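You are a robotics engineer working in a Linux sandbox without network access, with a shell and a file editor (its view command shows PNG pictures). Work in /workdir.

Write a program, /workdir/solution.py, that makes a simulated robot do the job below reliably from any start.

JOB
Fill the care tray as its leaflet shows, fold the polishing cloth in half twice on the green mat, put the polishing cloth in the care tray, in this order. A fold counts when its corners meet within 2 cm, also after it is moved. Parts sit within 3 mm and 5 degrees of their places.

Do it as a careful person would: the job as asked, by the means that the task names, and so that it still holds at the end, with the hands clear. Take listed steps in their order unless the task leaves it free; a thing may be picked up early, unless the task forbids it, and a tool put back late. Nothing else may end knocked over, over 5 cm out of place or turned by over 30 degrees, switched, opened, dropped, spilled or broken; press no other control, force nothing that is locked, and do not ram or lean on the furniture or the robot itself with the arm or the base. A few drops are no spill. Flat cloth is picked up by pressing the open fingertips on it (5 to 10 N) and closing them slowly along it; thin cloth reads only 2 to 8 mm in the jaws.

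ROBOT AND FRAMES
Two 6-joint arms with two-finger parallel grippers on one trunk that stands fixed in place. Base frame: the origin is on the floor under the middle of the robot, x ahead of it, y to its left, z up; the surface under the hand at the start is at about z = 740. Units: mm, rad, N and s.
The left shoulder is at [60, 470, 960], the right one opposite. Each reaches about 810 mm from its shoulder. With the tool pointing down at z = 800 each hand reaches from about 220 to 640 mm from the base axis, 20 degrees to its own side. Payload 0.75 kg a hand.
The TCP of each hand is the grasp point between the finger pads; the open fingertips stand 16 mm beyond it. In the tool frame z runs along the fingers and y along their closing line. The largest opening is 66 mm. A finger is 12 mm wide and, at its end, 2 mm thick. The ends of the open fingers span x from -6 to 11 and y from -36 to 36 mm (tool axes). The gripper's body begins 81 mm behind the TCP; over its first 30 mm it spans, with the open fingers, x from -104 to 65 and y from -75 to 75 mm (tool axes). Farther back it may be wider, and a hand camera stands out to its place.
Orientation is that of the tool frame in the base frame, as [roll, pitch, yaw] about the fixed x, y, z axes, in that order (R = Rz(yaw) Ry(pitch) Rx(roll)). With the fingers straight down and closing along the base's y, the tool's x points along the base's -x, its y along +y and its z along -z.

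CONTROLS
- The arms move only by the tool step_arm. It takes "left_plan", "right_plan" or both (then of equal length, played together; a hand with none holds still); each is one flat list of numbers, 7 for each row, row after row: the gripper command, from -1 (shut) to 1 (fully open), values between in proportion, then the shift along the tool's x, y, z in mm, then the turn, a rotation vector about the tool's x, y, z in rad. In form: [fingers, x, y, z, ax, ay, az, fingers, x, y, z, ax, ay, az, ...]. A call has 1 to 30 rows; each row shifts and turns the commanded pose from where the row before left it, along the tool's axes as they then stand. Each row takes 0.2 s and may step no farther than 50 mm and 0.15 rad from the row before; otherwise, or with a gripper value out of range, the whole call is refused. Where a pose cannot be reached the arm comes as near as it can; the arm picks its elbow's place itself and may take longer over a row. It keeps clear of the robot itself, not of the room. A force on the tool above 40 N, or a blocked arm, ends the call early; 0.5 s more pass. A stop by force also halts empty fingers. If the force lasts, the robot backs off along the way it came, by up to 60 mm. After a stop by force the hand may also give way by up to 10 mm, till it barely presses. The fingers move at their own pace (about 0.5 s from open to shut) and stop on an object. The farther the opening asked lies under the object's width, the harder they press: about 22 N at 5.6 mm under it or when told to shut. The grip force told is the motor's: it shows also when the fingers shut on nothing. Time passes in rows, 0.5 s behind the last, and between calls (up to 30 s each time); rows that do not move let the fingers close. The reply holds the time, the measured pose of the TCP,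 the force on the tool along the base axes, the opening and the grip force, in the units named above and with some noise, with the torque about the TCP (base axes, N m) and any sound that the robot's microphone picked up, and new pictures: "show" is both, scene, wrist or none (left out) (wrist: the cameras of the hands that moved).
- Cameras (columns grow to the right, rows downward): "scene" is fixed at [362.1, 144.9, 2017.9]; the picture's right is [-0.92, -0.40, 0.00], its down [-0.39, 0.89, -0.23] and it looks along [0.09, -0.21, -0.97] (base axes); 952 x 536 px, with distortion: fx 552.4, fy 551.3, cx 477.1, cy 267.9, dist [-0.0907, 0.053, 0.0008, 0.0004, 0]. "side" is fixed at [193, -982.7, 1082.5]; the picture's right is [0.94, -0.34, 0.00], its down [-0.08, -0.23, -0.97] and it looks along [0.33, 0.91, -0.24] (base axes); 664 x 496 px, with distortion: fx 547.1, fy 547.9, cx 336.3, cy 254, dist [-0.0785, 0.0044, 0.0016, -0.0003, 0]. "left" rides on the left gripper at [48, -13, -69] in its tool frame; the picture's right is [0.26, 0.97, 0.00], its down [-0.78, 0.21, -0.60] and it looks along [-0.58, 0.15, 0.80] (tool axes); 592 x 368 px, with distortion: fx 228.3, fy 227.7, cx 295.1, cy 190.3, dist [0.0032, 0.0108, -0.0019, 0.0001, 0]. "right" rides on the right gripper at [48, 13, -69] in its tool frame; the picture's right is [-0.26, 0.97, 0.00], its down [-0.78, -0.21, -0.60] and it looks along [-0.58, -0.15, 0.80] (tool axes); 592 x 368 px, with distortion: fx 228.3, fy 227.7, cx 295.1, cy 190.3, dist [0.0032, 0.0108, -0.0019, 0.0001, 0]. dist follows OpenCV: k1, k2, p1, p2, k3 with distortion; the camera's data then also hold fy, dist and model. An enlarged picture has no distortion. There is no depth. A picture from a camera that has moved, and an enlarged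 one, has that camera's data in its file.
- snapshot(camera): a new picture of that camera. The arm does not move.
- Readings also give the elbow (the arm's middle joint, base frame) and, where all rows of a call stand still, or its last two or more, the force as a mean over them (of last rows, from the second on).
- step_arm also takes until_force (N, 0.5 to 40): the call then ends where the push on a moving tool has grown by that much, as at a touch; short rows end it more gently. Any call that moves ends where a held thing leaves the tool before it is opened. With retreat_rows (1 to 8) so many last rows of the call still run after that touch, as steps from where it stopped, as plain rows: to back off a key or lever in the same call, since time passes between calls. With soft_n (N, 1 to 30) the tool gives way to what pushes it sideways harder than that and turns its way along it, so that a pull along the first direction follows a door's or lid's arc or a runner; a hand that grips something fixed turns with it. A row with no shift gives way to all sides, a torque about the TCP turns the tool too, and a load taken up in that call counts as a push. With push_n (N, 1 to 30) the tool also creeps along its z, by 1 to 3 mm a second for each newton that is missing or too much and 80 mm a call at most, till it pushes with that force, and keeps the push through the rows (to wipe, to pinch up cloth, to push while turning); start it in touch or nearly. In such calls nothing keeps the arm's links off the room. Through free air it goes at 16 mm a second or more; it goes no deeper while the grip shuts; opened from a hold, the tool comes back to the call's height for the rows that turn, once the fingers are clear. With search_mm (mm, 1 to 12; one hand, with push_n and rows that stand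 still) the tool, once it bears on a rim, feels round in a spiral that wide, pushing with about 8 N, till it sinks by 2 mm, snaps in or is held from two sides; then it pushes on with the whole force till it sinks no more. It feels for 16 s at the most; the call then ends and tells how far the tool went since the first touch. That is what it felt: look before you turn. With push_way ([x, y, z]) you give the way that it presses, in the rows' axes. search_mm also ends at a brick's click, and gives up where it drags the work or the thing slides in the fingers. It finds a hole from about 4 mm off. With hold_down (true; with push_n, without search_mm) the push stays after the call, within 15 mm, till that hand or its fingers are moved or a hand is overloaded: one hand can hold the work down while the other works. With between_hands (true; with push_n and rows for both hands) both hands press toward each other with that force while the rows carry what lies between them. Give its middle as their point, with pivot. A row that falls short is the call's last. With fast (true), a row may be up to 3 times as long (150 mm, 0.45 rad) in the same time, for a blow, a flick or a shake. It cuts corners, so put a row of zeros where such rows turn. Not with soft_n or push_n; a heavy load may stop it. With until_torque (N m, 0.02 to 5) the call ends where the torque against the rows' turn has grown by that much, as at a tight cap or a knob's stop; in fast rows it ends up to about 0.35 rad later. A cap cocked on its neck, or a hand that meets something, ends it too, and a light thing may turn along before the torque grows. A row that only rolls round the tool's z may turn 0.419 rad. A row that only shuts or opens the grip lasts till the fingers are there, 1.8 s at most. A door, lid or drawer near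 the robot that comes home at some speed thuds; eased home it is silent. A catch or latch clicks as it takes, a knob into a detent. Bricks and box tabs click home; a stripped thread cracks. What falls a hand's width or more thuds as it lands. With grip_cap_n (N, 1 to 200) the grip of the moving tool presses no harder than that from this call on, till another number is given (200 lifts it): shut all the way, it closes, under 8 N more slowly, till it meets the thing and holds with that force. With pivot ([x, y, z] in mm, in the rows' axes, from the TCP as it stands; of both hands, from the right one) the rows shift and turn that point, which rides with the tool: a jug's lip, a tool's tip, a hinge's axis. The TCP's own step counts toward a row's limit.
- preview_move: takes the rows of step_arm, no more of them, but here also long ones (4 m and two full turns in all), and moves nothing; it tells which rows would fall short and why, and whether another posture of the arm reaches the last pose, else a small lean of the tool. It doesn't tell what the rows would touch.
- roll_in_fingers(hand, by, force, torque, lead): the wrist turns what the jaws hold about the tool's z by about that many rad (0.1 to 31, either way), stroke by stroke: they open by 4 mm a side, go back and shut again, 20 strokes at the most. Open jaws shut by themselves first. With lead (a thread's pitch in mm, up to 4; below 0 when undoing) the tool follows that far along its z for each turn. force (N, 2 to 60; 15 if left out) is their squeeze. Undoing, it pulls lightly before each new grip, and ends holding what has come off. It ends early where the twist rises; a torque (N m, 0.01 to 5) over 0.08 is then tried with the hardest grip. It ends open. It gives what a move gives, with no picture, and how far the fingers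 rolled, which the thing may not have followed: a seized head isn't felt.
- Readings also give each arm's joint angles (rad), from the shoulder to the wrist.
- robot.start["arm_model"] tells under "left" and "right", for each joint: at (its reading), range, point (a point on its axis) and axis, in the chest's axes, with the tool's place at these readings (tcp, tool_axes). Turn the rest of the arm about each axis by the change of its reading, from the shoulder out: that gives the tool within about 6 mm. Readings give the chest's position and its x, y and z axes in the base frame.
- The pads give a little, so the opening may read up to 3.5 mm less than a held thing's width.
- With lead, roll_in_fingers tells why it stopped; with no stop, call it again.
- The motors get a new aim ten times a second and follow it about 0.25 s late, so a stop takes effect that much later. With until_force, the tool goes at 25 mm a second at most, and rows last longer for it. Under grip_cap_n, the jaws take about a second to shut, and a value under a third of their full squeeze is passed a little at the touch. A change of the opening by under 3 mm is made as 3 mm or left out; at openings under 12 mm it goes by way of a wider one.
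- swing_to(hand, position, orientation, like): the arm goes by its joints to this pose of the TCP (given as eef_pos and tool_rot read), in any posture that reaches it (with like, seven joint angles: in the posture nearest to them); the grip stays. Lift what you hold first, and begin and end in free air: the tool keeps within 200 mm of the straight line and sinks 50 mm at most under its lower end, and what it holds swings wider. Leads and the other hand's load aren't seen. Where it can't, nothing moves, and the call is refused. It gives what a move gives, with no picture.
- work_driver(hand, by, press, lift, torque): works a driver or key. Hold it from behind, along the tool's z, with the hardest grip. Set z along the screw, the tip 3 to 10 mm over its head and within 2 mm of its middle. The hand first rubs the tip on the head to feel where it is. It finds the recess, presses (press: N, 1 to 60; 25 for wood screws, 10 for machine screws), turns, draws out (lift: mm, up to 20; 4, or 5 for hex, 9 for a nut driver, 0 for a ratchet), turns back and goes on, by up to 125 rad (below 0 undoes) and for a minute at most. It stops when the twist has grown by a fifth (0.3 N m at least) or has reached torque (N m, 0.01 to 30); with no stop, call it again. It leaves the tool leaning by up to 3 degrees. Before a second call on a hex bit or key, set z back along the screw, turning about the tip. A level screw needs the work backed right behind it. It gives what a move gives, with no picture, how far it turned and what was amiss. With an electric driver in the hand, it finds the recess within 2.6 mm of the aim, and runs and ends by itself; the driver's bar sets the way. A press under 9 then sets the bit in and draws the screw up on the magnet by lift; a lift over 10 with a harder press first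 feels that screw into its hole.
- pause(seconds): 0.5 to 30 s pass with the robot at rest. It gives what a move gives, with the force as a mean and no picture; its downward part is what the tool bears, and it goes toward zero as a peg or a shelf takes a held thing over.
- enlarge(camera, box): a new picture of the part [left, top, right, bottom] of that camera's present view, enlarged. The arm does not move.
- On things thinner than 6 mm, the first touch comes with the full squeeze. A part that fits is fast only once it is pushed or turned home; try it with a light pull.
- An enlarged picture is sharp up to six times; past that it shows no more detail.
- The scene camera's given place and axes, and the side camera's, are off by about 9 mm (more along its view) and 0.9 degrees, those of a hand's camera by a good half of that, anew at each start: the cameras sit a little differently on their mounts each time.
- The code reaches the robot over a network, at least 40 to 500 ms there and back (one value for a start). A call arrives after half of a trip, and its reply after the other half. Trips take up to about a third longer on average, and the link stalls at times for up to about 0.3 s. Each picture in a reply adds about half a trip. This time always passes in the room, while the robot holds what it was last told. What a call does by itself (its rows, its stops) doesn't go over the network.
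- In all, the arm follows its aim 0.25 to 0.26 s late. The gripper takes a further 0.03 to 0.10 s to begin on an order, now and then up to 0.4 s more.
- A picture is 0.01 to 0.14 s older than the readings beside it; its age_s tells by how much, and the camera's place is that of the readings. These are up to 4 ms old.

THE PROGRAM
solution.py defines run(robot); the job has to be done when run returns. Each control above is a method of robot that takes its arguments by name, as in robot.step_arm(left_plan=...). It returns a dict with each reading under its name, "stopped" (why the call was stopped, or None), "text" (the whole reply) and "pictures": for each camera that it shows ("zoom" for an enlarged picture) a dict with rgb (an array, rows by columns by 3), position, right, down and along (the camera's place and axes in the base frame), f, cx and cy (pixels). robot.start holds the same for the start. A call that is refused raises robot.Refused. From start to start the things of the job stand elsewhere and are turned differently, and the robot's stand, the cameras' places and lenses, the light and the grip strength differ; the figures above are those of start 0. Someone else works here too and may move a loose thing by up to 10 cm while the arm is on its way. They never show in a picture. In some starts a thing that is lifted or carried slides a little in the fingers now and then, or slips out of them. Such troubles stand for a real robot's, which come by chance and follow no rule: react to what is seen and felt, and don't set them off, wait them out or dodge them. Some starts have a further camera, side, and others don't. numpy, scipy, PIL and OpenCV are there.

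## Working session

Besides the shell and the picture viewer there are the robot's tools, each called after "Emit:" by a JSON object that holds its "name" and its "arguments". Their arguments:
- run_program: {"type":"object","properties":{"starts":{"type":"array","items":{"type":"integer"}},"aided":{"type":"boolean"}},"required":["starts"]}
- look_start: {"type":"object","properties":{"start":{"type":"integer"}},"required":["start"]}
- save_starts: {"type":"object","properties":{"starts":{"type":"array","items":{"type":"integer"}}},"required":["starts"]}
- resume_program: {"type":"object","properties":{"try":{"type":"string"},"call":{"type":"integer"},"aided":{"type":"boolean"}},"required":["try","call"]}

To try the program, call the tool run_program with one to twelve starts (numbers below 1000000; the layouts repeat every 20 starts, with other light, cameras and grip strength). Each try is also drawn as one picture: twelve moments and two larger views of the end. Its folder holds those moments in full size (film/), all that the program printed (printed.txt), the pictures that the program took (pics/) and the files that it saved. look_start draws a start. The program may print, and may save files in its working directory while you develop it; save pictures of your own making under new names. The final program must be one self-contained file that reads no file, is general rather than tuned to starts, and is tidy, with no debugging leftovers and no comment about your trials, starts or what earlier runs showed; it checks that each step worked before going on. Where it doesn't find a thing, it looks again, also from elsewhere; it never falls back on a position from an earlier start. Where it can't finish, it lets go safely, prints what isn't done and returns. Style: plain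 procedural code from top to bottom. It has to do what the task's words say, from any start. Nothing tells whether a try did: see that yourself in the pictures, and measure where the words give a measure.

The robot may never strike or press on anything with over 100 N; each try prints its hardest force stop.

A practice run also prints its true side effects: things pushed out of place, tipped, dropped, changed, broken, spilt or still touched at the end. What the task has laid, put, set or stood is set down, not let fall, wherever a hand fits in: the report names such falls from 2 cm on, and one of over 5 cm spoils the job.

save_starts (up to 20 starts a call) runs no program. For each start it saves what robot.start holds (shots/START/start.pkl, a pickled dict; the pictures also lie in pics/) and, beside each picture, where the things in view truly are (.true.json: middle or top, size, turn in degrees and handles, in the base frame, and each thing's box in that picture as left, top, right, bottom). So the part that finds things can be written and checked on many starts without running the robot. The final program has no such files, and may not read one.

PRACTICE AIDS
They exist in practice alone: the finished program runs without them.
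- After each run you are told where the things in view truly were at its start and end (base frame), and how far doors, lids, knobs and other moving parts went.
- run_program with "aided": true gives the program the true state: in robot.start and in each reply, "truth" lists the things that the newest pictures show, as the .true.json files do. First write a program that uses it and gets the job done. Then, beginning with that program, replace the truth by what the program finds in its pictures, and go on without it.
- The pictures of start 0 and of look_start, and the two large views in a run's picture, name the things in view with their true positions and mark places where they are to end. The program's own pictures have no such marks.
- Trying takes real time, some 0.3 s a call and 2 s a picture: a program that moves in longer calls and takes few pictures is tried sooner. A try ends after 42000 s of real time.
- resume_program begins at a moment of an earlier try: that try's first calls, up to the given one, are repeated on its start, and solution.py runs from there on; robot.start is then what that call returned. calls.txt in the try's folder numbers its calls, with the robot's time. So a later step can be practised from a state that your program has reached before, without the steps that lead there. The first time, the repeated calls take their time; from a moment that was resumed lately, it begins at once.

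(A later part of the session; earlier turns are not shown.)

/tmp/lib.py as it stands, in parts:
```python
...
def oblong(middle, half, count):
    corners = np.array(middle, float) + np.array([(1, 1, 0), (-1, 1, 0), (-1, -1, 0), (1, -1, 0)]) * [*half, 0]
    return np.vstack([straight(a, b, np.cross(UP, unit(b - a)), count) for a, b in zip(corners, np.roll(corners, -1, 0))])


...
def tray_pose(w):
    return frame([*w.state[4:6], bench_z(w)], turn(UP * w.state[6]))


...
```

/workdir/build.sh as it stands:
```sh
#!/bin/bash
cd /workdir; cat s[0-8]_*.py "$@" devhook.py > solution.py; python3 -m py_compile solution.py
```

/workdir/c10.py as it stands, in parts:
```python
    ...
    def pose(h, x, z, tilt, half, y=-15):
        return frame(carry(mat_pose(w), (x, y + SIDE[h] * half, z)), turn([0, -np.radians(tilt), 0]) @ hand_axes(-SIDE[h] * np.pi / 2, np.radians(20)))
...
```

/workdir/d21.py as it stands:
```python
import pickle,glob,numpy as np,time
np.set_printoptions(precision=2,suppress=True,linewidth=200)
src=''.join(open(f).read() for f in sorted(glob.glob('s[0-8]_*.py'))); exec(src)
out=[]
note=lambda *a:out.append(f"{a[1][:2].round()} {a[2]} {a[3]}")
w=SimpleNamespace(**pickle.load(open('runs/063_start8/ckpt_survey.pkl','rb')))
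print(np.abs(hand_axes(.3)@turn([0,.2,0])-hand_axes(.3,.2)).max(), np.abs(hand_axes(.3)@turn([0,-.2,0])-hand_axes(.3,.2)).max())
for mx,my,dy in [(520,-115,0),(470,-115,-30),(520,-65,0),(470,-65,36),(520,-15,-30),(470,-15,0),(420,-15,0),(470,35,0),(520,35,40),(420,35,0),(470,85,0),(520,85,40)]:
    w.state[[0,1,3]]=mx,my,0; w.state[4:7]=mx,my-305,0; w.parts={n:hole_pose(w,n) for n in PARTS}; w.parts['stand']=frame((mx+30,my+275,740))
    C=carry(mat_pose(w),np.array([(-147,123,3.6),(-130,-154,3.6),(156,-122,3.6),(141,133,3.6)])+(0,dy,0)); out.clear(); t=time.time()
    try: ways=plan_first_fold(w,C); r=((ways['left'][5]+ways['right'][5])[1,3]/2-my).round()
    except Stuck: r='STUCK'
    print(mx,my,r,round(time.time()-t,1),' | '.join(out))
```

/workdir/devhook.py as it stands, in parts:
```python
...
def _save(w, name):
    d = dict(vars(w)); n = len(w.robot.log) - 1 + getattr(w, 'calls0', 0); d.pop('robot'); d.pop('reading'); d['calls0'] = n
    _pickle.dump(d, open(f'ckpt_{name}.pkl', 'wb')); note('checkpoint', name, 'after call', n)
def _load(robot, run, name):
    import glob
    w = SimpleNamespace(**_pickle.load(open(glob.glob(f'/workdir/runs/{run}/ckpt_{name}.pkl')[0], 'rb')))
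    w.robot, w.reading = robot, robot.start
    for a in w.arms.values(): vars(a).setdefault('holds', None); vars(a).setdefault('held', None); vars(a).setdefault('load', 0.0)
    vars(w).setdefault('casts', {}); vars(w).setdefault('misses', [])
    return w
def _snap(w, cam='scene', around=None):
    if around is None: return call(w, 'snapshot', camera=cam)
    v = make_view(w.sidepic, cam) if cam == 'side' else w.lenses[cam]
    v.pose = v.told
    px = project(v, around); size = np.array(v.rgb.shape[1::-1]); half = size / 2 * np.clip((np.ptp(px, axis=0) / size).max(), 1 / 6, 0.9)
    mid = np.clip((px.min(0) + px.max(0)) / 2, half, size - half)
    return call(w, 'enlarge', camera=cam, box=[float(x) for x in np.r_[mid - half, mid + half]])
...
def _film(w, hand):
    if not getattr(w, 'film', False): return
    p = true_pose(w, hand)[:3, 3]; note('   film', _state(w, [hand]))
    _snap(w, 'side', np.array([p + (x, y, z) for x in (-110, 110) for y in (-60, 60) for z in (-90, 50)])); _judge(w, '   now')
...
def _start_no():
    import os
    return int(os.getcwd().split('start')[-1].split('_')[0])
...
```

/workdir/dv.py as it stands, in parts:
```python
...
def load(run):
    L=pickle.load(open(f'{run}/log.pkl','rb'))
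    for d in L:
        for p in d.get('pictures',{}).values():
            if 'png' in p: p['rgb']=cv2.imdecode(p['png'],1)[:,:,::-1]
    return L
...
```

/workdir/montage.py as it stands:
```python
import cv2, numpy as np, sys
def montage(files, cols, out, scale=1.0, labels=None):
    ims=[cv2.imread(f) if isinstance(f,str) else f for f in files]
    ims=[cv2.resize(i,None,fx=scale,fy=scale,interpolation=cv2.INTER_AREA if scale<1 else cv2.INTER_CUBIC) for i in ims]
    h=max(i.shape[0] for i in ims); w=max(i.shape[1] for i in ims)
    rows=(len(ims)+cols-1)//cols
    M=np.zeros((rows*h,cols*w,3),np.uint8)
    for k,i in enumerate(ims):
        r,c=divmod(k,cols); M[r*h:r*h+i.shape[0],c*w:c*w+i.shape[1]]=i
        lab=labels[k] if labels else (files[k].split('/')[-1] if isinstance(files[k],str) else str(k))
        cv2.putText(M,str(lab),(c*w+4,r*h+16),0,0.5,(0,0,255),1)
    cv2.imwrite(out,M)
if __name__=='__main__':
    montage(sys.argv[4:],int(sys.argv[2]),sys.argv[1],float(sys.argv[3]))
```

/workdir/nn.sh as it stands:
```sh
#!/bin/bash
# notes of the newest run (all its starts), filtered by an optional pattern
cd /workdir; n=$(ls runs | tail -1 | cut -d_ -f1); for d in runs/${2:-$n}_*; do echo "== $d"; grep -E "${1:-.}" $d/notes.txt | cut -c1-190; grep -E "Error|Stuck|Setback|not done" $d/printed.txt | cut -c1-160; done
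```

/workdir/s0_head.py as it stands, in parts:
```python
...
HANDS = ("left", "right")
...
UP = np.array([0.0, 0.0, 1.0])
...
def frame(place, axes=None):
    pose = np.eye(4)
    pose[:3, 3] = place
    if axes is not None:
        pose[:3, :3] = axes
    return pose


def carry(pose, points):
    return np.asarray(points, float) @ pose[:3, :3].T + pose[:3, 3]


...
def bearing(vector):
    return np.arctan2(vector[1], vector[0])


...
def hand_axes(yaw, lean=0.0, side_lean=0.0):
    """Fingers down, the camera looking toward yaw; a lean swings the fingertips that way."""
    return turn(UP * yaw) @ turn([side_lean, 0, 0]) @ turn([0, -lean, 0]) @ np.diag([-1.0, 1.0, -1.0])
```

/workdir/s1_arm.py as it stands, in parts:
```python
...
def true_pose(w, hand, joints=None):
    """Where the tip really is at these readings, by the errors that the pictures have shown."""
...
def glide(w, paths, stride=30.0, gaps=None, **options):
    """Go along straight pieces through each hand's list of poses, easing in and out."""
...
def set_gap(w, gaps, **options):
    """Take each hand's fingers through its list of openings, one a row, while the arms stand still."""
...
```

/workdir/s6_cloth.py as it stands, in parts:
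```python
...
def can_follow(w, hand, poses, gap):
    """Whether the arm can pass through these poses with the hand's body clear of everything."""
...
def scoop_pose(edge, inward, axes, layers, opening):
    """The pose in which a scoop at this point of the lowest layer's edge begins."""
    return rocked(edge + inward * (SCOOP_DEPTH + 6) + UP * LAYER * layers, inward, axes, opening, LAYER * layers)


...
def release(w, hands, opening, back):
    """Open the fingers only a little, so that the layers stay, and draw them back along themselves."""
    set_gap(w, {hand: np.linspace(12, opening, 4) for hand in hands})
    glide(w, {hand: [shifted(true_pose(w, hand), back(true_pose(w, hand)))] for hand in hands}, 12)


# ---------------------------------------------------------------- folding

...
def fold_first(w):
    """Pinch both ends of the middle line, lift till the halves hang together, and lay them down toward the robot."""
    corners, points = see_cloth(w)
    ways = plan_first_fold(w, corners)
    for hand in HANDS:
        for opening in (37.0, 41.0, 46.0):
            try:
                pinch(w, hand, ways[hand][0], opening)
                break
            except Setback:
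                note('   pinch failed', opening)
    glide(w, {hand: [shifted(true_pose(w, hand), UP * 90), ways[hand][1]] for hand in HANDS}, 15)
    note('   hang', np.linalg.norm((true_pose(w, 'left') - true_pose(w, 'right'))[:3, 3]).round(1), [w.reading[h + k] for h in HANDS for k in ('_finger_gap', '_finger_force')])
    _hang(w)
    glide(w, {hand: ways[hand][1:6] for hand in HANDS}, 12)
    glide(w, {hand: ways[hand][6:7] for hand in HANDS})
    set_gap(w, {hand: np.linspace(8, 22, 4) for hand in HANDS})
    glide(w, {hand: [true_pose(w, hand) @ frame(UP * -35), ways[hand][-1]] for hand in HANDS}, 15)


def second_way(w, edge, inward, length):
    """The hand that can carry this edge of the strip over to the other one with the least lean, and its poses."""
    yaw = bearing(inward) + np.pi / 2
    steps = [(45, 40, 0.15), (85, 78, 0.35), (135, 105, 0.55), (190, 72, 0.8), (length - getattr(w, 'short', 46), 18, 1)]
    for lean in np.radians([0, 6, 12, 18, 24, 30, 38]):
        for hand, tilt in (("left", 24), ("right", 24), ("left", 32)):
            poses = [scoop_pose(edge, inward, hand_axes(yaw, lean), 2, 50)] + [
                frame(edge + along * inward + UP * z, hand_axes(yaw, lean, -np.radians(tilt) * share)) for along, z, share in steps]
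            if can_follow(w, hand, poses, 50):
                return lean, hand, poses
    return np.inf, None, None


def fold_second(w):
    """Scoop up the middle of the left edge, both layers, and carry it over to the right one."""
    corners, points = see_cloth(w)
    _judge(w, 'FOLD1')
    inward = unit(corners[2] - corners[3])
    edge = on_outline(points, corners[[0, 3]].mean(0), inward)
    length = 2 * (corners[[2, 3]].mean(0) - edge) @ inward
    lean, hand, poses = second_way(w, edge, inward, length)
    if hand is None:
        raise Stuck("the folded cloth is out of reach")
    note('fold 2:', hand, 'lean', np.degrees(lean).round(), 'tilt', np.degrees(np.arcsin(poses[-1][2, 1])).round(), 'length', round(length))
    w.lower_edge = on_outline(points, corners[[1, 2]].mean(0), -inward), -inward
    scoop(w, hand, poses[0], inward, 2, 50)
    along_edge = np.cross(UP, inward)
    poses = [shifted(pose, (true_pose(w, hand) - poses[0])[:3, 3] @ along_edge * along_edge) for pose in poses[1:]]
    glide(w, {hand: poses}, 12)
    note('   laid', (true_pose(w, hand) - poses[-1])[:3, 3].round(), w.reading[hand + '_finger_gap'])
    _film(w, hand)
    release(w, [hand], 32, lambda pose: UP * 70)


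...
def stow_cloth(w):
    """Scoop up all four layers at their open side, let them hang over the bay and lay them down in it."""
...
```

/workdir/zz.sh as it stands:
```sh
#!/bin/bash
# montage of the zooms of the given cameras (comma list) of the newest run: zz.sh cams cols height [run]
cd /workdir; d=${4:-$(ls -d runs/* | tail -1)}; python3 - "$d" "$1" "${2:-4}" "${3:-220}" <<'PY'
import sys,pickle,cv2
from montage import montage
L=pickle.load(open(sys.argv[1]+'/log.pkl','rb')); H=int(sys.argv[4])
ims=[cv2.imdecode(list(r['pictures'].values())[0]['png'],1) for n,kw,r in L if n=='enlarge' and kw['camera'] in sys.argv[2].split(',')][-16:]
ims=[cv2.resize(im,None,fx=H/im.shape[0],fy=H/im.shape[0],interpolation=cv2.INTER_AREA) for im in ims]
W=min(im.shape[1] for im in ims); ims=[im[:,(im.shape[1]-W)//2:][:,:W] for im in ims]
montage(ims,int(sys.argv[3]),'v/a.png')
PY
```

Emit:
{"name": "run_program", "arguments": {"starts": [1], "aided": true}}

```text
start 1: the program ran to its end; ended at 239 s after 105 calls; force stops 0; side effects: none; picture: runs/064_start1/film.png
truly, at the start (base frame, mm): polish tin middle [390.0, 226.0, 758.0], turned -56.0 degrees; oil bottle middle [627.0, 172.0, 784.0], turned 140.0 degrees; wax brush middle [643.0, 236.0, 781.0], turned -105.0 degrees; beech touch up pen middle [500.0, 170.0, 792.0], turned -90.0 degrees; white touch up pen middle [500.0, 250.0, 792.0], turned -90.0 degrees; beech filler stick middle [301.0, 187.0, 770.0], turned 121.0 degrees; white filler stick middle [412.0, 150.0, 770.0], turned -106.0 degrees; polishing cloth middle [482.0, -29.0, 744.0], its own corners [[330.0, 98.0, 743.0], [348.0, -179.0, 743.0], [633.0, -147.0, 743.0], [618.0, 108.0, 743.0]], 94% lying open; green mat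 top [470.0, -65.0, 742.0], turned -90.0 degrees; care tray top [526.0, -370.0, 744.0], turned -90.0 degrees; small drawer box middle [570.0, 530.0, 762.0], turned -90.0 degrees
truly, at the end (base frame, mm): polish tin middle [390.0, 226.0, 758.0], turned -56.0 degrees; oil bottle middle [627.0, 172.0, 784.0], turned 140.0 degrees; wax brush middle [643.0, 236.0, 781.0], turned -105.0 degrees; beech touch up pen middle [500.0, 170.0, 792.0], turned -90.0 degrees; white touch up pen middle [500.0, 250.0, 792.0], turned -90.0 degrees; beech filler stick middle [301.0, 187.0, 770.0], turned 121.0 degrees; white filler stick middle [412.0, 150.0, 770.0], turned -106.0 degrees; polishing cloth middle [523.0, -358.0, 754.0], its own corners [[478.0, -247.0, 764.0], [586.0, -436.0, 745.0], [593.0, -439.0, 747.0], [589.0, -369.0, 750.0]], 29% lying open; green mat top [470.0, -65.0, 742.0], turned -90.0 degrees; care tray top [526.0, -370.0, 744.0], turned -90.0 degrees; riser side middle [365.0, -680.0, 780.0], turned 90.0 degrees; riser divider middle [435.0, -680.0, 780.0], turned 90.0 degrees; riser side middle [505.0, -680.0, 780.0], turned 90.0 degrees; care tray middle [470.0, -370.0, 755.0], turned -90.0 degrees; small drawer box middle [570.0, 530.0, 762.0], turned -90.0 degrees
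cpu 5.6
```

```bash
cd /workdir && ./nn.sh
```

```text
== runs/064_start1
checkpoint survey after call 50
   cloth [[-142, 162], [-123, -114], [163, -81], [148, 173]] area 780
   plan [20.06 10.    0.  ] 12.0 [0, 16]
   plan [20.06 20.    0.  ] 12.0 [0, 16]
   shut 2.3 32
   shut 2.0 32
   hang 246.1 [2.3, 32.1, 2.0, 31.8]
   HANG near, far [133, 130, 134, 133]
checkpoint fold1 after call 72
   cloth [[-144, 152], [-142, -135], [2, -134], [-2, 155]] area 421
FOLD1 gaps 2 4 [1, -1, -1] [0, -3, -3] top 748.0
fold 2: left lean 12.0 tilt -32.0 length 287
   landed [-7.  43.5] [1.5 3.3] [0.9, -1.3, 2.5] 50.5
   jog [ 4.2 38.6] [3.2 6.3] [-1.0, 3.0, -0.1] 34.6
   swept [22.5 35.9] [1.9 5.7] [-4.2, 7.7, 15.3] 13.9
   shut 2.6 32
   lifted 2.6 32
   laid [ 0. -1. -2.] 2.6
checkpoint fold2 after call 86
   cloth [[-141, -2], [-140, -131], [0, -133], [5, 1]] area 197
FOLD2 worst 95 from FR: NR [-1, -9, -3] NL [-39, 78, 1] FL [-20, 73, 8] top 777.0
carry: lean 0.0 overhang -3.7
   landed [-8.2 41.2] [2.1 5. ] [-0.2, -1.4, 3.1] 49.5
   jog [ 8.2 43.1] [2.6 7.7] [1.4, 0.5, -0.1] 35.3
   swept [27.2 38.5] [2.7 7.2] [0.5, -0.9, 4.8] 12.2
   shut 5.0 32
   lifted 3.0 31
   over 3.0
   cloth [[15, -190], [9, -382], [123, -374], [125, -233]] area 214
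BAY worst 224 from FR: NR [-7, 3, -2] NL [-116, 192, 17] FL [-4, 70, 3] top 780.0
   hull in bay [[-46.0, 124.0], [-47.0, -76.0], [68.0, -69.0], [67.0, 77.0]]
```

View /workdir/runs/064_start1/film.png

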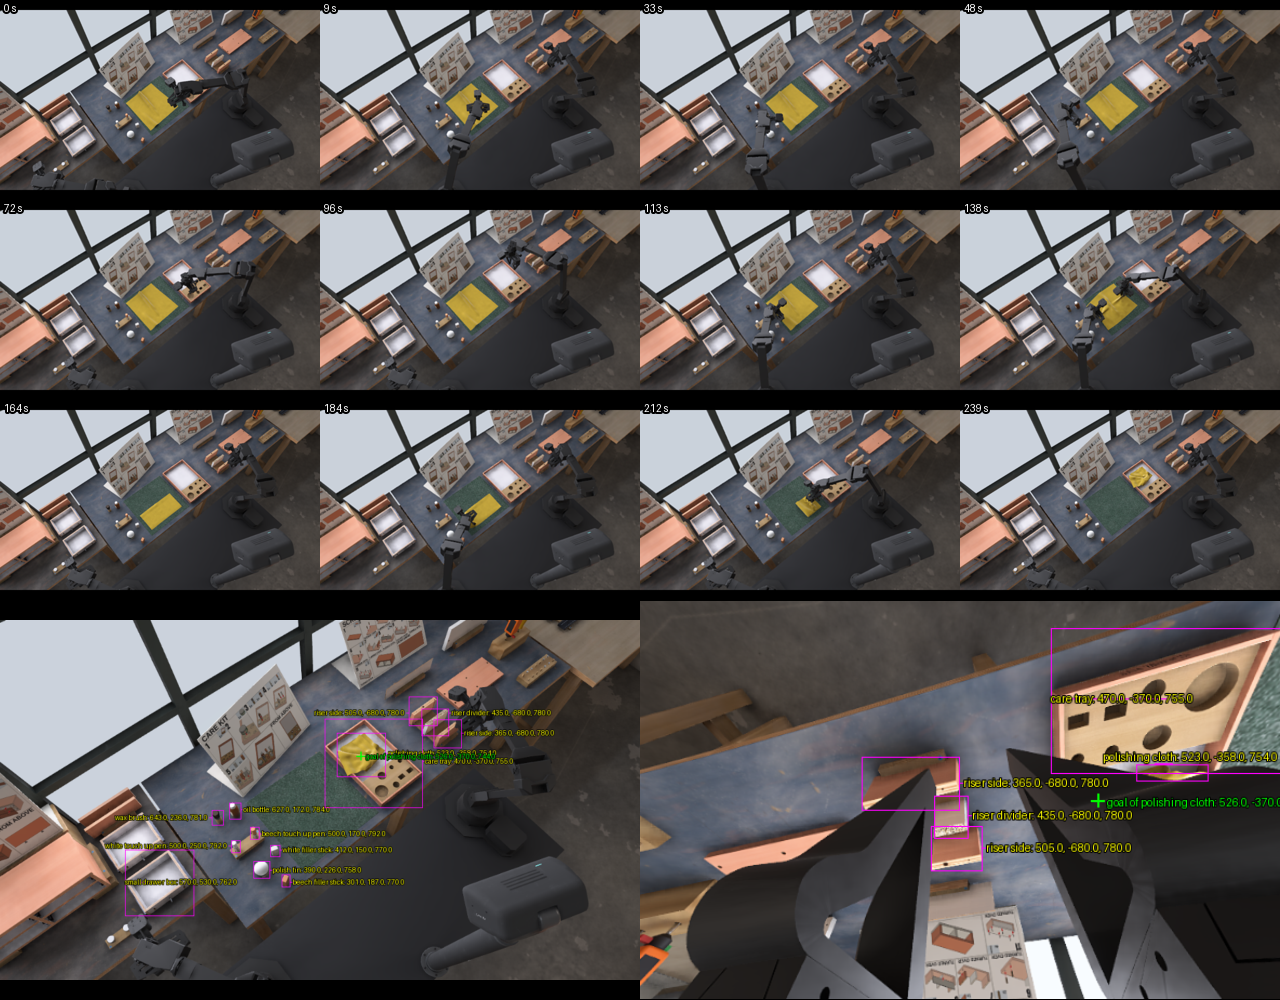

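```bash
cd /workdir && ./zz.sh scene 3 400 && python3 - <<'EOF'
import pickle
L=pickle.load(open('/workdir/runs/064_start1/log.pkl','rb'))
for i,(n,kw,r) in enumerate(L):
    if 72<=i<=90: print(i,n,{k:(len(v)//7 if k.endswith('plan') else v) for k,v in kw.items() if k not in('show','box','push_way')}, r.get('time_s'), r.get('left_eef_pos'), r.get('left_finger_gap'))
EOF
```

```text
72 step_arm {'left_plan': 12, 'right_plan': 12} 154.9 [337.9, 87.6, 881.4] 21.4
73 step_arm {'left_plan': 19} 159.4 [261.6, 579.5, 1006.5] 21.4
74 step_arm {'right_plan': 19} 164.0 [261.5, 579.4, 1005.0] 21.4
75 snapshot {'camera': 'scene'} None None None
76 enlarge {'camera': 'scene'} None None None
77 step_arm {'left_plan': 22} 169.8 [398.5, 76.0, 777.1] 50.5
78 step_arm {'left_plan': 5} 171.4 [398.9, 72.2, 766.1] 50.5
79 step_arm {'left_plan': 7, 'until_force': 4} 173.4 [399.0, 71.1, 760.4] 50.5
80 step_arm {'left_plan': 11, 'push_n': 1.5} 176.3 [397.2, 68.8, 762.6] 34.6
81 step_arm {'left_plan': 15, 'push_n': 6.0} 180.0 [398.7, 63.9, 760.9] 13.9
82 step_arm {'left_plan': 5, 'push_n': 1.0} 183.9 [397.0, 57.7, 761.9] 2.6
83 step_arm {'left_plan': 4} 185.3 [394.7, 57.5, 764.4] 2.6
84 step_arm {'left_plan': 26} 191.4 [397.7, -144.6, 770.9] 2.6
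85 step_arm {'left_plan': 4} 193.3 [395.4, -145.8, 771.6] 32.3
86 step_arm {'left_plan': 8} 195.6 [395.0, -143.6, 836.4] 32.3
87 step_arm {'left_plan': 20} 200.4 [263.7, 581.1, 1004.3] 32.3
88 snapshot {'camera': 'scene'} None None None
89 enlarge {'camera': 'scene'} None None None
90 enlarge {'camera': 'scene'} None None None
```

View /workdir/v/a.png

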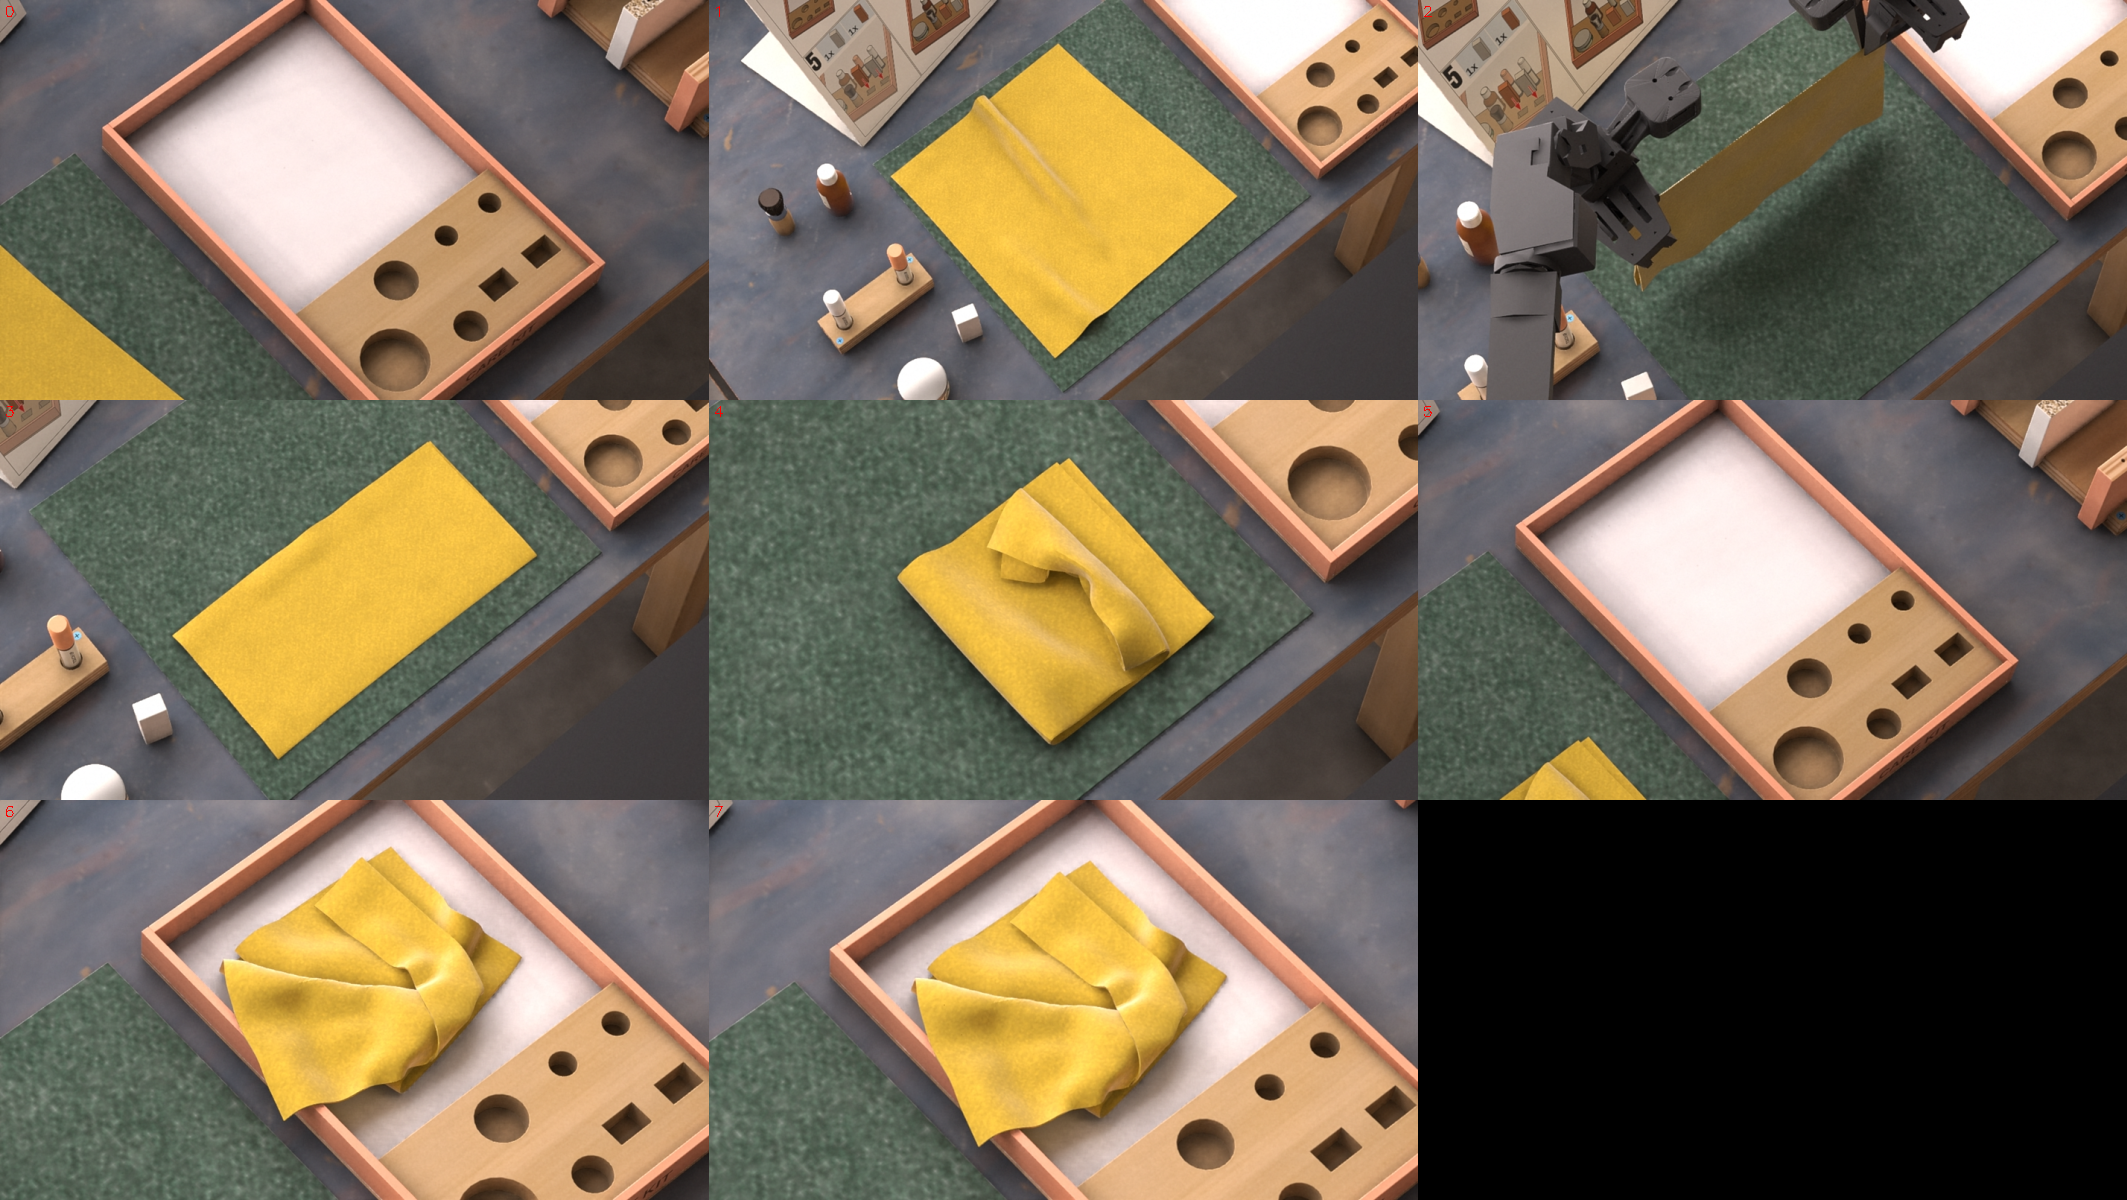

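```bash
cd /workdir; grep -n "^def fold_second" -A32 old_s6_062.txt; grep -n "^def release" -A8 old_s6_062.txt; ./nn.sh "fold 2|FOLD2|laid|lifted" 063; ./nn.sh "fold 2|FOLD2|laid|lifted" 062;  ./nn.sh "fold 2|FOLD2|laid|lifted" 061; cat q3.py
```

```text
210:def fold_second(w):
211-    """Scoop up the middle of the left edge, both layers, and carry it over to the right one."""
212-    corners, points = see_cloth(w)
213-    _judge(w, 'FOLD1')
214-    inward = unit(corners[2] - corners[3])
215-    edge = on_outline(points, corners[[0, 3]].mean(0), inward)
216-    yaw, length = bearing(inward) + np.pi / 2, 2 * (corners[[2, 3]].mean(0) - edge) @ inward
217-
218-    def way(lean):
219-        steps = [(80, 75, 22), (135, 105, 16), (190, 72, 18), (length - getattr(w, 'short', 46), 18, 24)]
220-        return scoop_way(edge, inward, hand_axes(yaw, lean), 2) + [peek_pose(edge, inward, hand_axes(yaw, lean))] + [
221-            frame(edge + along * inward + UP * z, hand_axes(yaw, lean, -np.radians(tilt))) for along, z, tilt in steps]
222-
223-    plans = ((hand, way(lean)) for lean in np.radians([0, 8, 15, 22, 30, 38]) for hand in HANDS)
224-    hand, poses = next((plan for plan in plans if can_follow(w, *plan, 40)), (None, None))
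225-    if hand is None:
226-        raise Stuck("the folded cloth is out of reach")
227-    note('fold 2:', hand, 'lean', np.degrees(np.arcsin(poses[-1][0, 2])).round(), 'length', round(length))
228-    scoop(w, hand, poses[0], inward, 2)
229-    skid = (true_pose(w, hand) - poses[1])[:3, 3]
230-    note('   skid', skid.round())
231-    poses = [shifted(pose, skid @ heading(yaw) * heading(yaw)) for pose in poses[2:]]
232-    lift_edge(w, hand, edge, inward, poses[0])
233-    glide(w, {hand: poses[1:]}, 12)
234-    note('   laid', (true_pose(w, hand) - poses[-1])[:3, 3].round(), w.reading[hand + '_finger_gap'])
235-    _film(w, hand)
236-    release(w, [hand], 32, lambda pose: UP * 35 + inward * 35)
237-    pat(w, hand, edge + inward * (length - 18) + UP * 5)
238-
239-
240-def stow_cloth(w, share=0.5):
241-    """Scoop up all four layers at their open side, let them hang over the bay and lay them down in it."""
242-    corners, points = see_cloth(w)
150:def release(w, hands, opening, back):
151-    """Open the fingers only a little, so that the layers stay, and draw them back along themselves."""
152-    set_gap(w, {hand: np.linspace(12, opening, 4) for hand in hands})
153-    glide(w, {hand: [shifted(true_pose(w, hand), back(true_pose(w, hand)))] for hand in hands}, 12)
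154-
155-
156-def pat(w, hand, spot):
157-    """Press down the bulge that the fingers have left at this spot."""
158-    _judge(w, '   before pat', True)
== runs/063_start0
    raise Stuck("the folded cloth is out of reach")
<run_path>.Stuck: the folded cloth is out of reach
== runs/063_start1
fold 2: left lean 15.0 length 290
   laid [-0. -1.  2.] 3.6
FOLD2 worst 25 from FR: NR [-1, -5, -1] NL [-8, -12, 4] FL [-1, -25, 0] top 760.0
== runs/063_start15
fold 2: left lean 0.0 length 288
   laid [0. 0. 3.] 5.2
FOLD2 worst 12 from FR: NR [2, -1, -2] NL [-1, 4, 8] FL [-1, -2, 5] top 761.0
== runs/063_start5
fold 2: left lean 0.0 length 287
    raise Setback(stopped)
<run_path>.Setback: stopped in row 15 (left hand): the force on the tool passed its limit at 46 N (the readings are from after the stop); the commanded pose is 
== runs/063_start7
fold 2: left lean -0.0 length 286
   laid [-2.  1.  1.] 3.6
FOLD2 worst 24 from FR: NR [-15, -13, 0] NL [-17, 2, 15] FL [-13, -19, 7] top 771.0
== runs/063_start8
fold 2: left lean 0.0 length 286
   laid [ 2. -2.  1.] 4.3
FOLD2 worst 10 from FR: NR [-2, -2, -1] NL [4, 3, 5] FL [2, -5, 3] top 760.0
== runs/062_start12
fold 2: left lean -0.0 length 287
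   laid [ 0. -1.  1.] 4.0
FOLD2 worst 10 from FR: NR [-1, -3, -2] NL [-3, 0, 6] FL [-5, -9, 2] top 762.0
== runs/061_start12
FOLD2 worst 9 from FR: NR [-1, -3, -1] NL [0, 4, 4] FL [-2, -5, 2] top 758.0
def run(robot):
    n = _start_no(); w = _load(robot, f'047_start{n}', 'fold1')
    if n == 12: _sidepic(w)
    fold_second(w); _save(w, 'fold2')
    if n == 12: _side(w)
    stow_cloth(w)
    if n == 12: _snap(w, 'side', carry(tray_pose(w), oblong((56, 0, 20), (110, 110), 2)[:, 0]))
    _snap(w, 'scene', carry(tray_pose(w), oblong((56, 0, 20), (110, 110), 2)[:, 0]))
```

```bash
cd /workdir && sed -i 's/release(w, \[hand\], 32, lambda pose: UP \* 70)/release(w, [hand], 32, lambda pose: UP * 35 + inward * 35)/' s6_cloth.py && grep -n "release(w" s6_cloth.py && cat > q3.py <<'EOF'
def run(robot):
    import glob
    n = _start_no(); w = _load(robot, f'064_start{n}', 'fold1')
    fold_second(w); _save(w, 'fold2')
    stow_cloth(w)
    _snap(w, 'scene', carry(tray_pose(w), oblong((56, 0, 20), (110, 110), 2)[:, 0]))
EOF
./build.sh q3.py
```

```text
136:def release(w, hands, opening, back):
229:    release(w, [hand], 32, lambda pose: UP * 35 + inward * 35)
263:    release(w, [hand], 32, lambda pose: -60 * pose[:3, 2])
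```

Emit:
{"name": "resume_program", "arguments": {"try": "064_start1", "call": 72, "aided": true}}

```text
start 1: the program ran to its end; ended at 206 s after 18 calls; force stops 0; side effects: none; picture: runs/065_start1/film.png
truly, at the start (base frame, mm): polish tin middle [390.0, 226.0, 758.0], turned -56.0 degrees; oil bottle middle [627.0, 172.0, 784.0], turned 140.0 degrees; wax brush middle [643.0, 236.0, 781.0], turned -105.0 degrees; beech touch up pen middle [500.0, 170.0, 792.0], turned -90.0 degrees; white touch up pen middle [500.0, 250.0, 792.0], turned -90.0 degrees; beech filler stick middle [301.0, 187.0, 770.0], turned 121.0 degrees; white filler stick middle [412.0, 150.0, 770.0], turned -106.0 degrees; polishing cloth middle [482.0, -29.0, 744.0], its own corners [[330.0, 98.0, 743.0], [348.0, -179.0, 743.0], [633.0, -147.0, 743.0], [618.0, 108.0, 743.0]], 94% lying open; green mat top [470.0, -65.0, 742.0], turned -90.0 degrees; care tray top [526.0, -370.0, 744.0], turned -90.0 degrees; small drawer box middle [570.0, 530.0, 762.0], turned -90.0 degrees
truly, at the end (base frame, mm): polish tin middle [390.0, 226.0, 758.0], turned -56.0 degrees; oil bottle middle [627.0, 172.0, 784.0], turned 140.0 degrees; wax brush middle [643.0, 236.0, 781.0], turned -105.0 degrees; beech touch up pen middle [500.0, 170.0, 792.0], turned -90.0 degrees; white touch up pen middle [500.0, 250.0, 792.0], turned -90.0 degrees; beech filler stick middle [301.0, 187.0, 770.0], turned 121.0 degrees; white filler stick middle [412.0, 150.0, 770.0], turned -106.0 degrees; polishing cloth middle [402.0, -127.0, 748.0], its own corners [[466.0, -141.0, 758.0], [471.0, -199.0, 743.0], [472.0, -192.0, 745.0], [463.0, -136.0, 759.0]], 26% lying open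; green mat top [470.0, -65.0, 742.0], turned -90.0 degrees; care tray top [526.0, -370.0, 744.0], turned -90.0 degrees; care tray middle [470.0, -370.0, 755.0], turned -90.0 degrees; riser side middle [365.0, -680.0, 780.0], turned 90.0 degrees; riser divider middle [435.0, -680.0, 780.0], turned 90.0 degrees; riser side middle [505.0, -680.0, 780.0], turned 90.0 degrees; care kit leaflet middle [812.0, -70.0, 873.0], turned -76.0 degrees
Traceback (most recent call last):
  File "solution.py", line 1735, in run
    try: _run(lg)
         ~~~~^^^^
  File "solution.py", line 1706, in run
    fold_second(w); _save(w, 'fold2')
    ~~~~~~~~~~~^^^
  File "solution.py", line 1666, in fold_second
    release(w, [hand], 32, lambda pose: UP * 35 + inward * 35)
    ~~~~~~~^^^^^^^^^^^^^^^^^^^^^^^^^^^^^^^^^^^^^^^^^^^^^^^^^^^
  File "solution.py", line 1576, in release
    glide(w, {hand: [shifted(true_pose(w, hand), back(true_pose(w, hand)))] for hand in hands}, 12)
    ~~~~~^^^^^^^^^^^^^^^^^^^^^^^^^^^^^^^^^^^^^^^^^^^^^^^^^^^^^^^^^^^^^^^^^^^^^^^^^^^^^^^^^^^^^^^^^^
  File "solution.py", line 342, in glide
    return play(w, tracks, gaps, **options)
  File "solution.py", line 325, in play
    raise Setback("a pose was out of reach")
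<run_path>.Setback: a pose was out of reach
cpu 0.9
```

```bash
cd /workdir && wc -l s[0-8]_*.py && python3 - <<'EOF'
s=open('s6_cloth.py').read()
old=s[s.index("def second_way"):s.index("def fold_second")]
new='''def second_way(w, edge, inward, length):
    """The hand that can carry this edge of the strip over to the other one with the least lean, and its poses.

    The last pose is a swing of the open fingers, which unrolls the gripped hem."""
    yaw, end = bearing(inward) + np.pi / 2, length - getattr(w, 'short', 46)
    steps = [(45, 40, 0.15, 0), (85, 78, 0.35, 0), (135, 105, 0.55, 0), (190, 72, 0.8, 0), (end, 18, 1, 0), (end + 35, 50, 1, 14)]
    for lean in np.radians([0, 6, 12, 18, 24, 30, 38]):
        for hand, tilt in (("left", 16), ("right", 16), ("left", 24), ("left", 32)):
            poses = [scoop_pose(edge, inward, hand_axes(yaw, lean), 2, 50)] + [
                frame(edge + along * inward + UP * z, hand_axes(yaw, lean, -np.radians(tilt * share + swing)))
                for along, z, share, swing in steps]
            if can_follow(w, hand, poses, 50):
                return lean, hand, poses
    return np.inf, None, None


'''
s=s.replace(old,new)
s=s.replace("np.degrees(np.arcsin(poses[-1][2, 1])).round(), 'length'","np.degrees(np.arcsin(poses[-2][2, 1])).round(), 'length'")
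s=s.replace('''    glide(w, {hand: poses}, 12)
    note('   laid', (true_pose(w, hand) - poses[-1])[:3, 3].round(), w.reading[hand + '_finger_gap'])
    _film(w, hand)
    release(w, [hand], 32, lambda pose: UP * 35 + inward * 35)
''','''    glide(w, {hand: poses[:-1]}, 12)
    note('   laid', (true_pose(w, hand) - poses[-2])[:3, 3].round(), w.reading[hand + '_finger_gap'])
    _film(w, hand)
    release(w, {hand: poses[-1:]}, 32)
''')
old=s[s.index("def release"):s.index("# ---------------------------------------------------------------- folding")]
new='''def release(w, paths, opening):
    """Open the fingers only a little, so that the layers stay, and take them away through these poses."""
    set_gap(w, {hand: np.linspace(opening / 2.7, opening, 4) for hand in paths})
    glide(w, paths, 12)


'''
s=s.replace(old,new)
s=s.replace('''    set_gap(w, {hand: np.linspace(8, 22, 4) for hand in HANDS})
    glide(w, {hand: [true_pose(w, hand) @ frame(UP * -35), ways[hand][-1]] for hand in HANDS}, 15)
''','''    release(w, {hand: [true_pose(w, hand) @ frame(UP * -35), ways[hand][-1]] for hand in HANDS}, 22)
''')
s=s.replace("release(w, [hand], 32, lambda pose: -60 * pose[:3, 2])","release(w, {hand: [true_pose(w, hand) @ frame(UP * -60)]}, 32)")
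open('s6_cloth.py','w').write(s)
EOF
python3 d21.py; ./build.sh q3.py
```

```text
  144 s0_head.py
  214 s1_arm.py
  291 s2_eye.py
  134 s3_survey.py
  202 s4_parts_eye.py
  452 s5_parts.py
  265 s6_cloth.py
 1702 total
0.39733866159012243 0.0
520 -115 -10.0 1.1 [0 0] 12.0 [32, 24] | [  0 -10] 6.0 [32, 24]
470 -115 10.0 0.8 [23. 10.] 6.0 [8, 24] | [23. 20.] 12.0 [8, 24]
520 -65 0.0 1.0 [0 0] 38.0 [0, 16] | [  0 -10] 30.0 [8, 24]
470 -65 10.0 0.8 [23. 10.] 12.0 [0, 16] | [23. 20.] 12.0 [0, 16]
520 -15 0.0 0.7 [0 0] 6.0 [8, 16] | [  0 -10] 6.0 [8, 16]
470 -15 10.0 0.5 [23. 10.] 0.0 [8, 8] | [23. 20.] 0.0 [8, 8]
420 -15 10.0 0.7 [73. 10.] 0.0 [8, 16] | [73.  0.] 0.0 [8, 24]
470 35 10.0 0.6 [23. 10.] 0.0 [16, 8] | [23. 20.] 0.0 [16, 8]
520 35 0.0 0.7 [0 0] 0.0 [16, 16] | [  0 -10] 0.0 [16, 16]
420 35 10.0 0.8 [73. 10.] 0.0 [16, 16] | [73.  0.] 0.0 [16, 24]
470 85 10.0 0.8 [23. 10.] 0.0 [24, 8] | [23. 20.] 0.0 [24, 16]
520 85 0.0 1.0 [0 0] 0.0 [24, 40] | [  0 -10] 0.0 [24, 40]
```

Emit:
{"name": "resume_program", "arguments": {"try": "064_start1", "call": 72, "aided": true}}

```text
start 1: the program ran to its end; ended at 243 s after 33 calls; force stops 0; side effects: none; picture: runs/066_start1/film.png
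truly, at the start (base frame, mm): polish tin middle [390.0, 226.0, 758.0], turned -56.0 degrees; oil bottle middle [627.0, 172.0, 784.0], turned 140.0 degrees; wax brush middle [643.0, 236.0, 781.0], turned -105.0 degrees; beech touch up pen middle [500.0, 170.0, 792.0], turned -90.0 degrees; white touch up pen middle [500.0, 250.0, 792.0], turned -90.0 degrees; beech filler stick middle [301.0, 187.0, 770.0], turned 121.0 degrees; white filler stick middle [412.0, 150.0, 770.0], turned -106.0 degrees; polishing cloth middle [482.0, -29.0, 744.0], its own corners [[330.0, 98.0, 743.0], [348.0, -179.0, 743.0], [633.0, -147.0, 743.0], [618.0, 108.0, 743.0]], 94% lying open; green mat top [470.0, -65.0, 742.0], turned -90.0 degrees; care tray top [526.0, -370.0, 744.0], turned -90.0 degrees; small drawer box middle [570.0, 530.0, 762.0], turned -90.0 degrees
truly, at the end (base frame, mm): polish tin middle [390.0, 226.0, 758.0], turned -56.0 degrees; oil bottle middle [627.0, 172.0, 784.0], turned 140.0 degrees; wax brush middle [643.0, 236.0, 781.0], turned -105.0 degrees; beech touch up pen middle [500.0, 170.0, 792.0], turned -90.0 degrees; white touch up pen middle [500.0, 250.0, 792.0], turned -90.0 degrees; beech filler stick middle [301.0, 187.0, 770.0], turned 121.0 degrees; white filler stick middle [412.0, 150.0, 770.0], turned -106.0 degrees; polishing cloth middle [518.0, -345.0, 754.0], its own corners [[585.0, -427.0, 750.0], [617.0, -269.0, 773.0], [586.0, -417.0, 745.0], [578.0, -437.0, 747.0]], 33% lying open; green mat top [470.0, -65.0, 742.0], turned -90.0 degrees; care tray top [526.0, -370.0, 744.0], turned -90.0 degrees; riser side middle [365.0, -680.0, 780.0], turned 90.0 degrees; riser divider middle [435.0, -680.0, 780.0], turned 90.0 degrees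; riser side middle [505.0, -680.0, 780.0], turned 90.0 degrees; care tray middle [470.0, -370.0, 755.0], turned -90.0 degrees; small drawer box middle [570.0, 530.0, 762.0], turned -90.0 degrees
cpu 1.5
```

```bash
cd /workdir && ./nn.sh; ./zz.sh scene 3 300
```

```text
== runs/066_start1
   cloth [[-144, 152], [-142, -135], [2, -134], [-1, 154]] area 420
FOLD1 gaps 2 4 [1, -1, -1] [0, -3, -3] top 748.0
fold 2: left lean 12.0 tilt -32.0 length 288
   landed [-7.1 43.4] [1.7 3.2] [-1.8, 2.9, 4.6] 50.5
   jog [ 7.7 42.1] [2.  5.8] [0.1, 0.4, 0.4] 34.6
   swept [24.9 38.3] [1.9 5.6] [-5.4, 8.0, 16.5] 13.9
   shut 4.0 32
   lifted 3.6 32
   laid [-4.  0. -3.] 3.6
checkpoint fold2 after call 86
   cloth [[-139, 6], [-140, -135], [-8, -148], [4, 2]] area 216
FOLD2 worst 25 from FR: NR [-1, -8, -2] NL [-8, -5, 7] FL [-13, -20, 6] top 764.0
carry: lean 0.0 overhang 6.9
   landed [-15.2  41.6] [3.7 6.3] [-2.7, -1.6, 0.4] 56.8
   jog [ 6.8 41.8] [3.6 8.6] [-0.4, -0.2, 2.7] 35.3
   !! 23 stopped in row 15 (right hand): the held thing left the tool; the commanded pose is now the measured one
   swept [20.3 35.2] [5.  9.4] [-2.1, -1.0, 1.1] 15.5
   shut 3.0 32
   lifted 3.0 32
   over 3.0
   cloth [[-31, -244], [-22, -378], [116, -364], [160, -216]] area 240
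BAY worst 174 from FR: NR [31, 148, 28] NL [-1, -10, 5] FL [-8, -20, 2] top 791.0
   hull in bay [[-87.0, 70.0], [-74.0, -70.0], [58.0, -67.0], [98.0, 101.0]]
```

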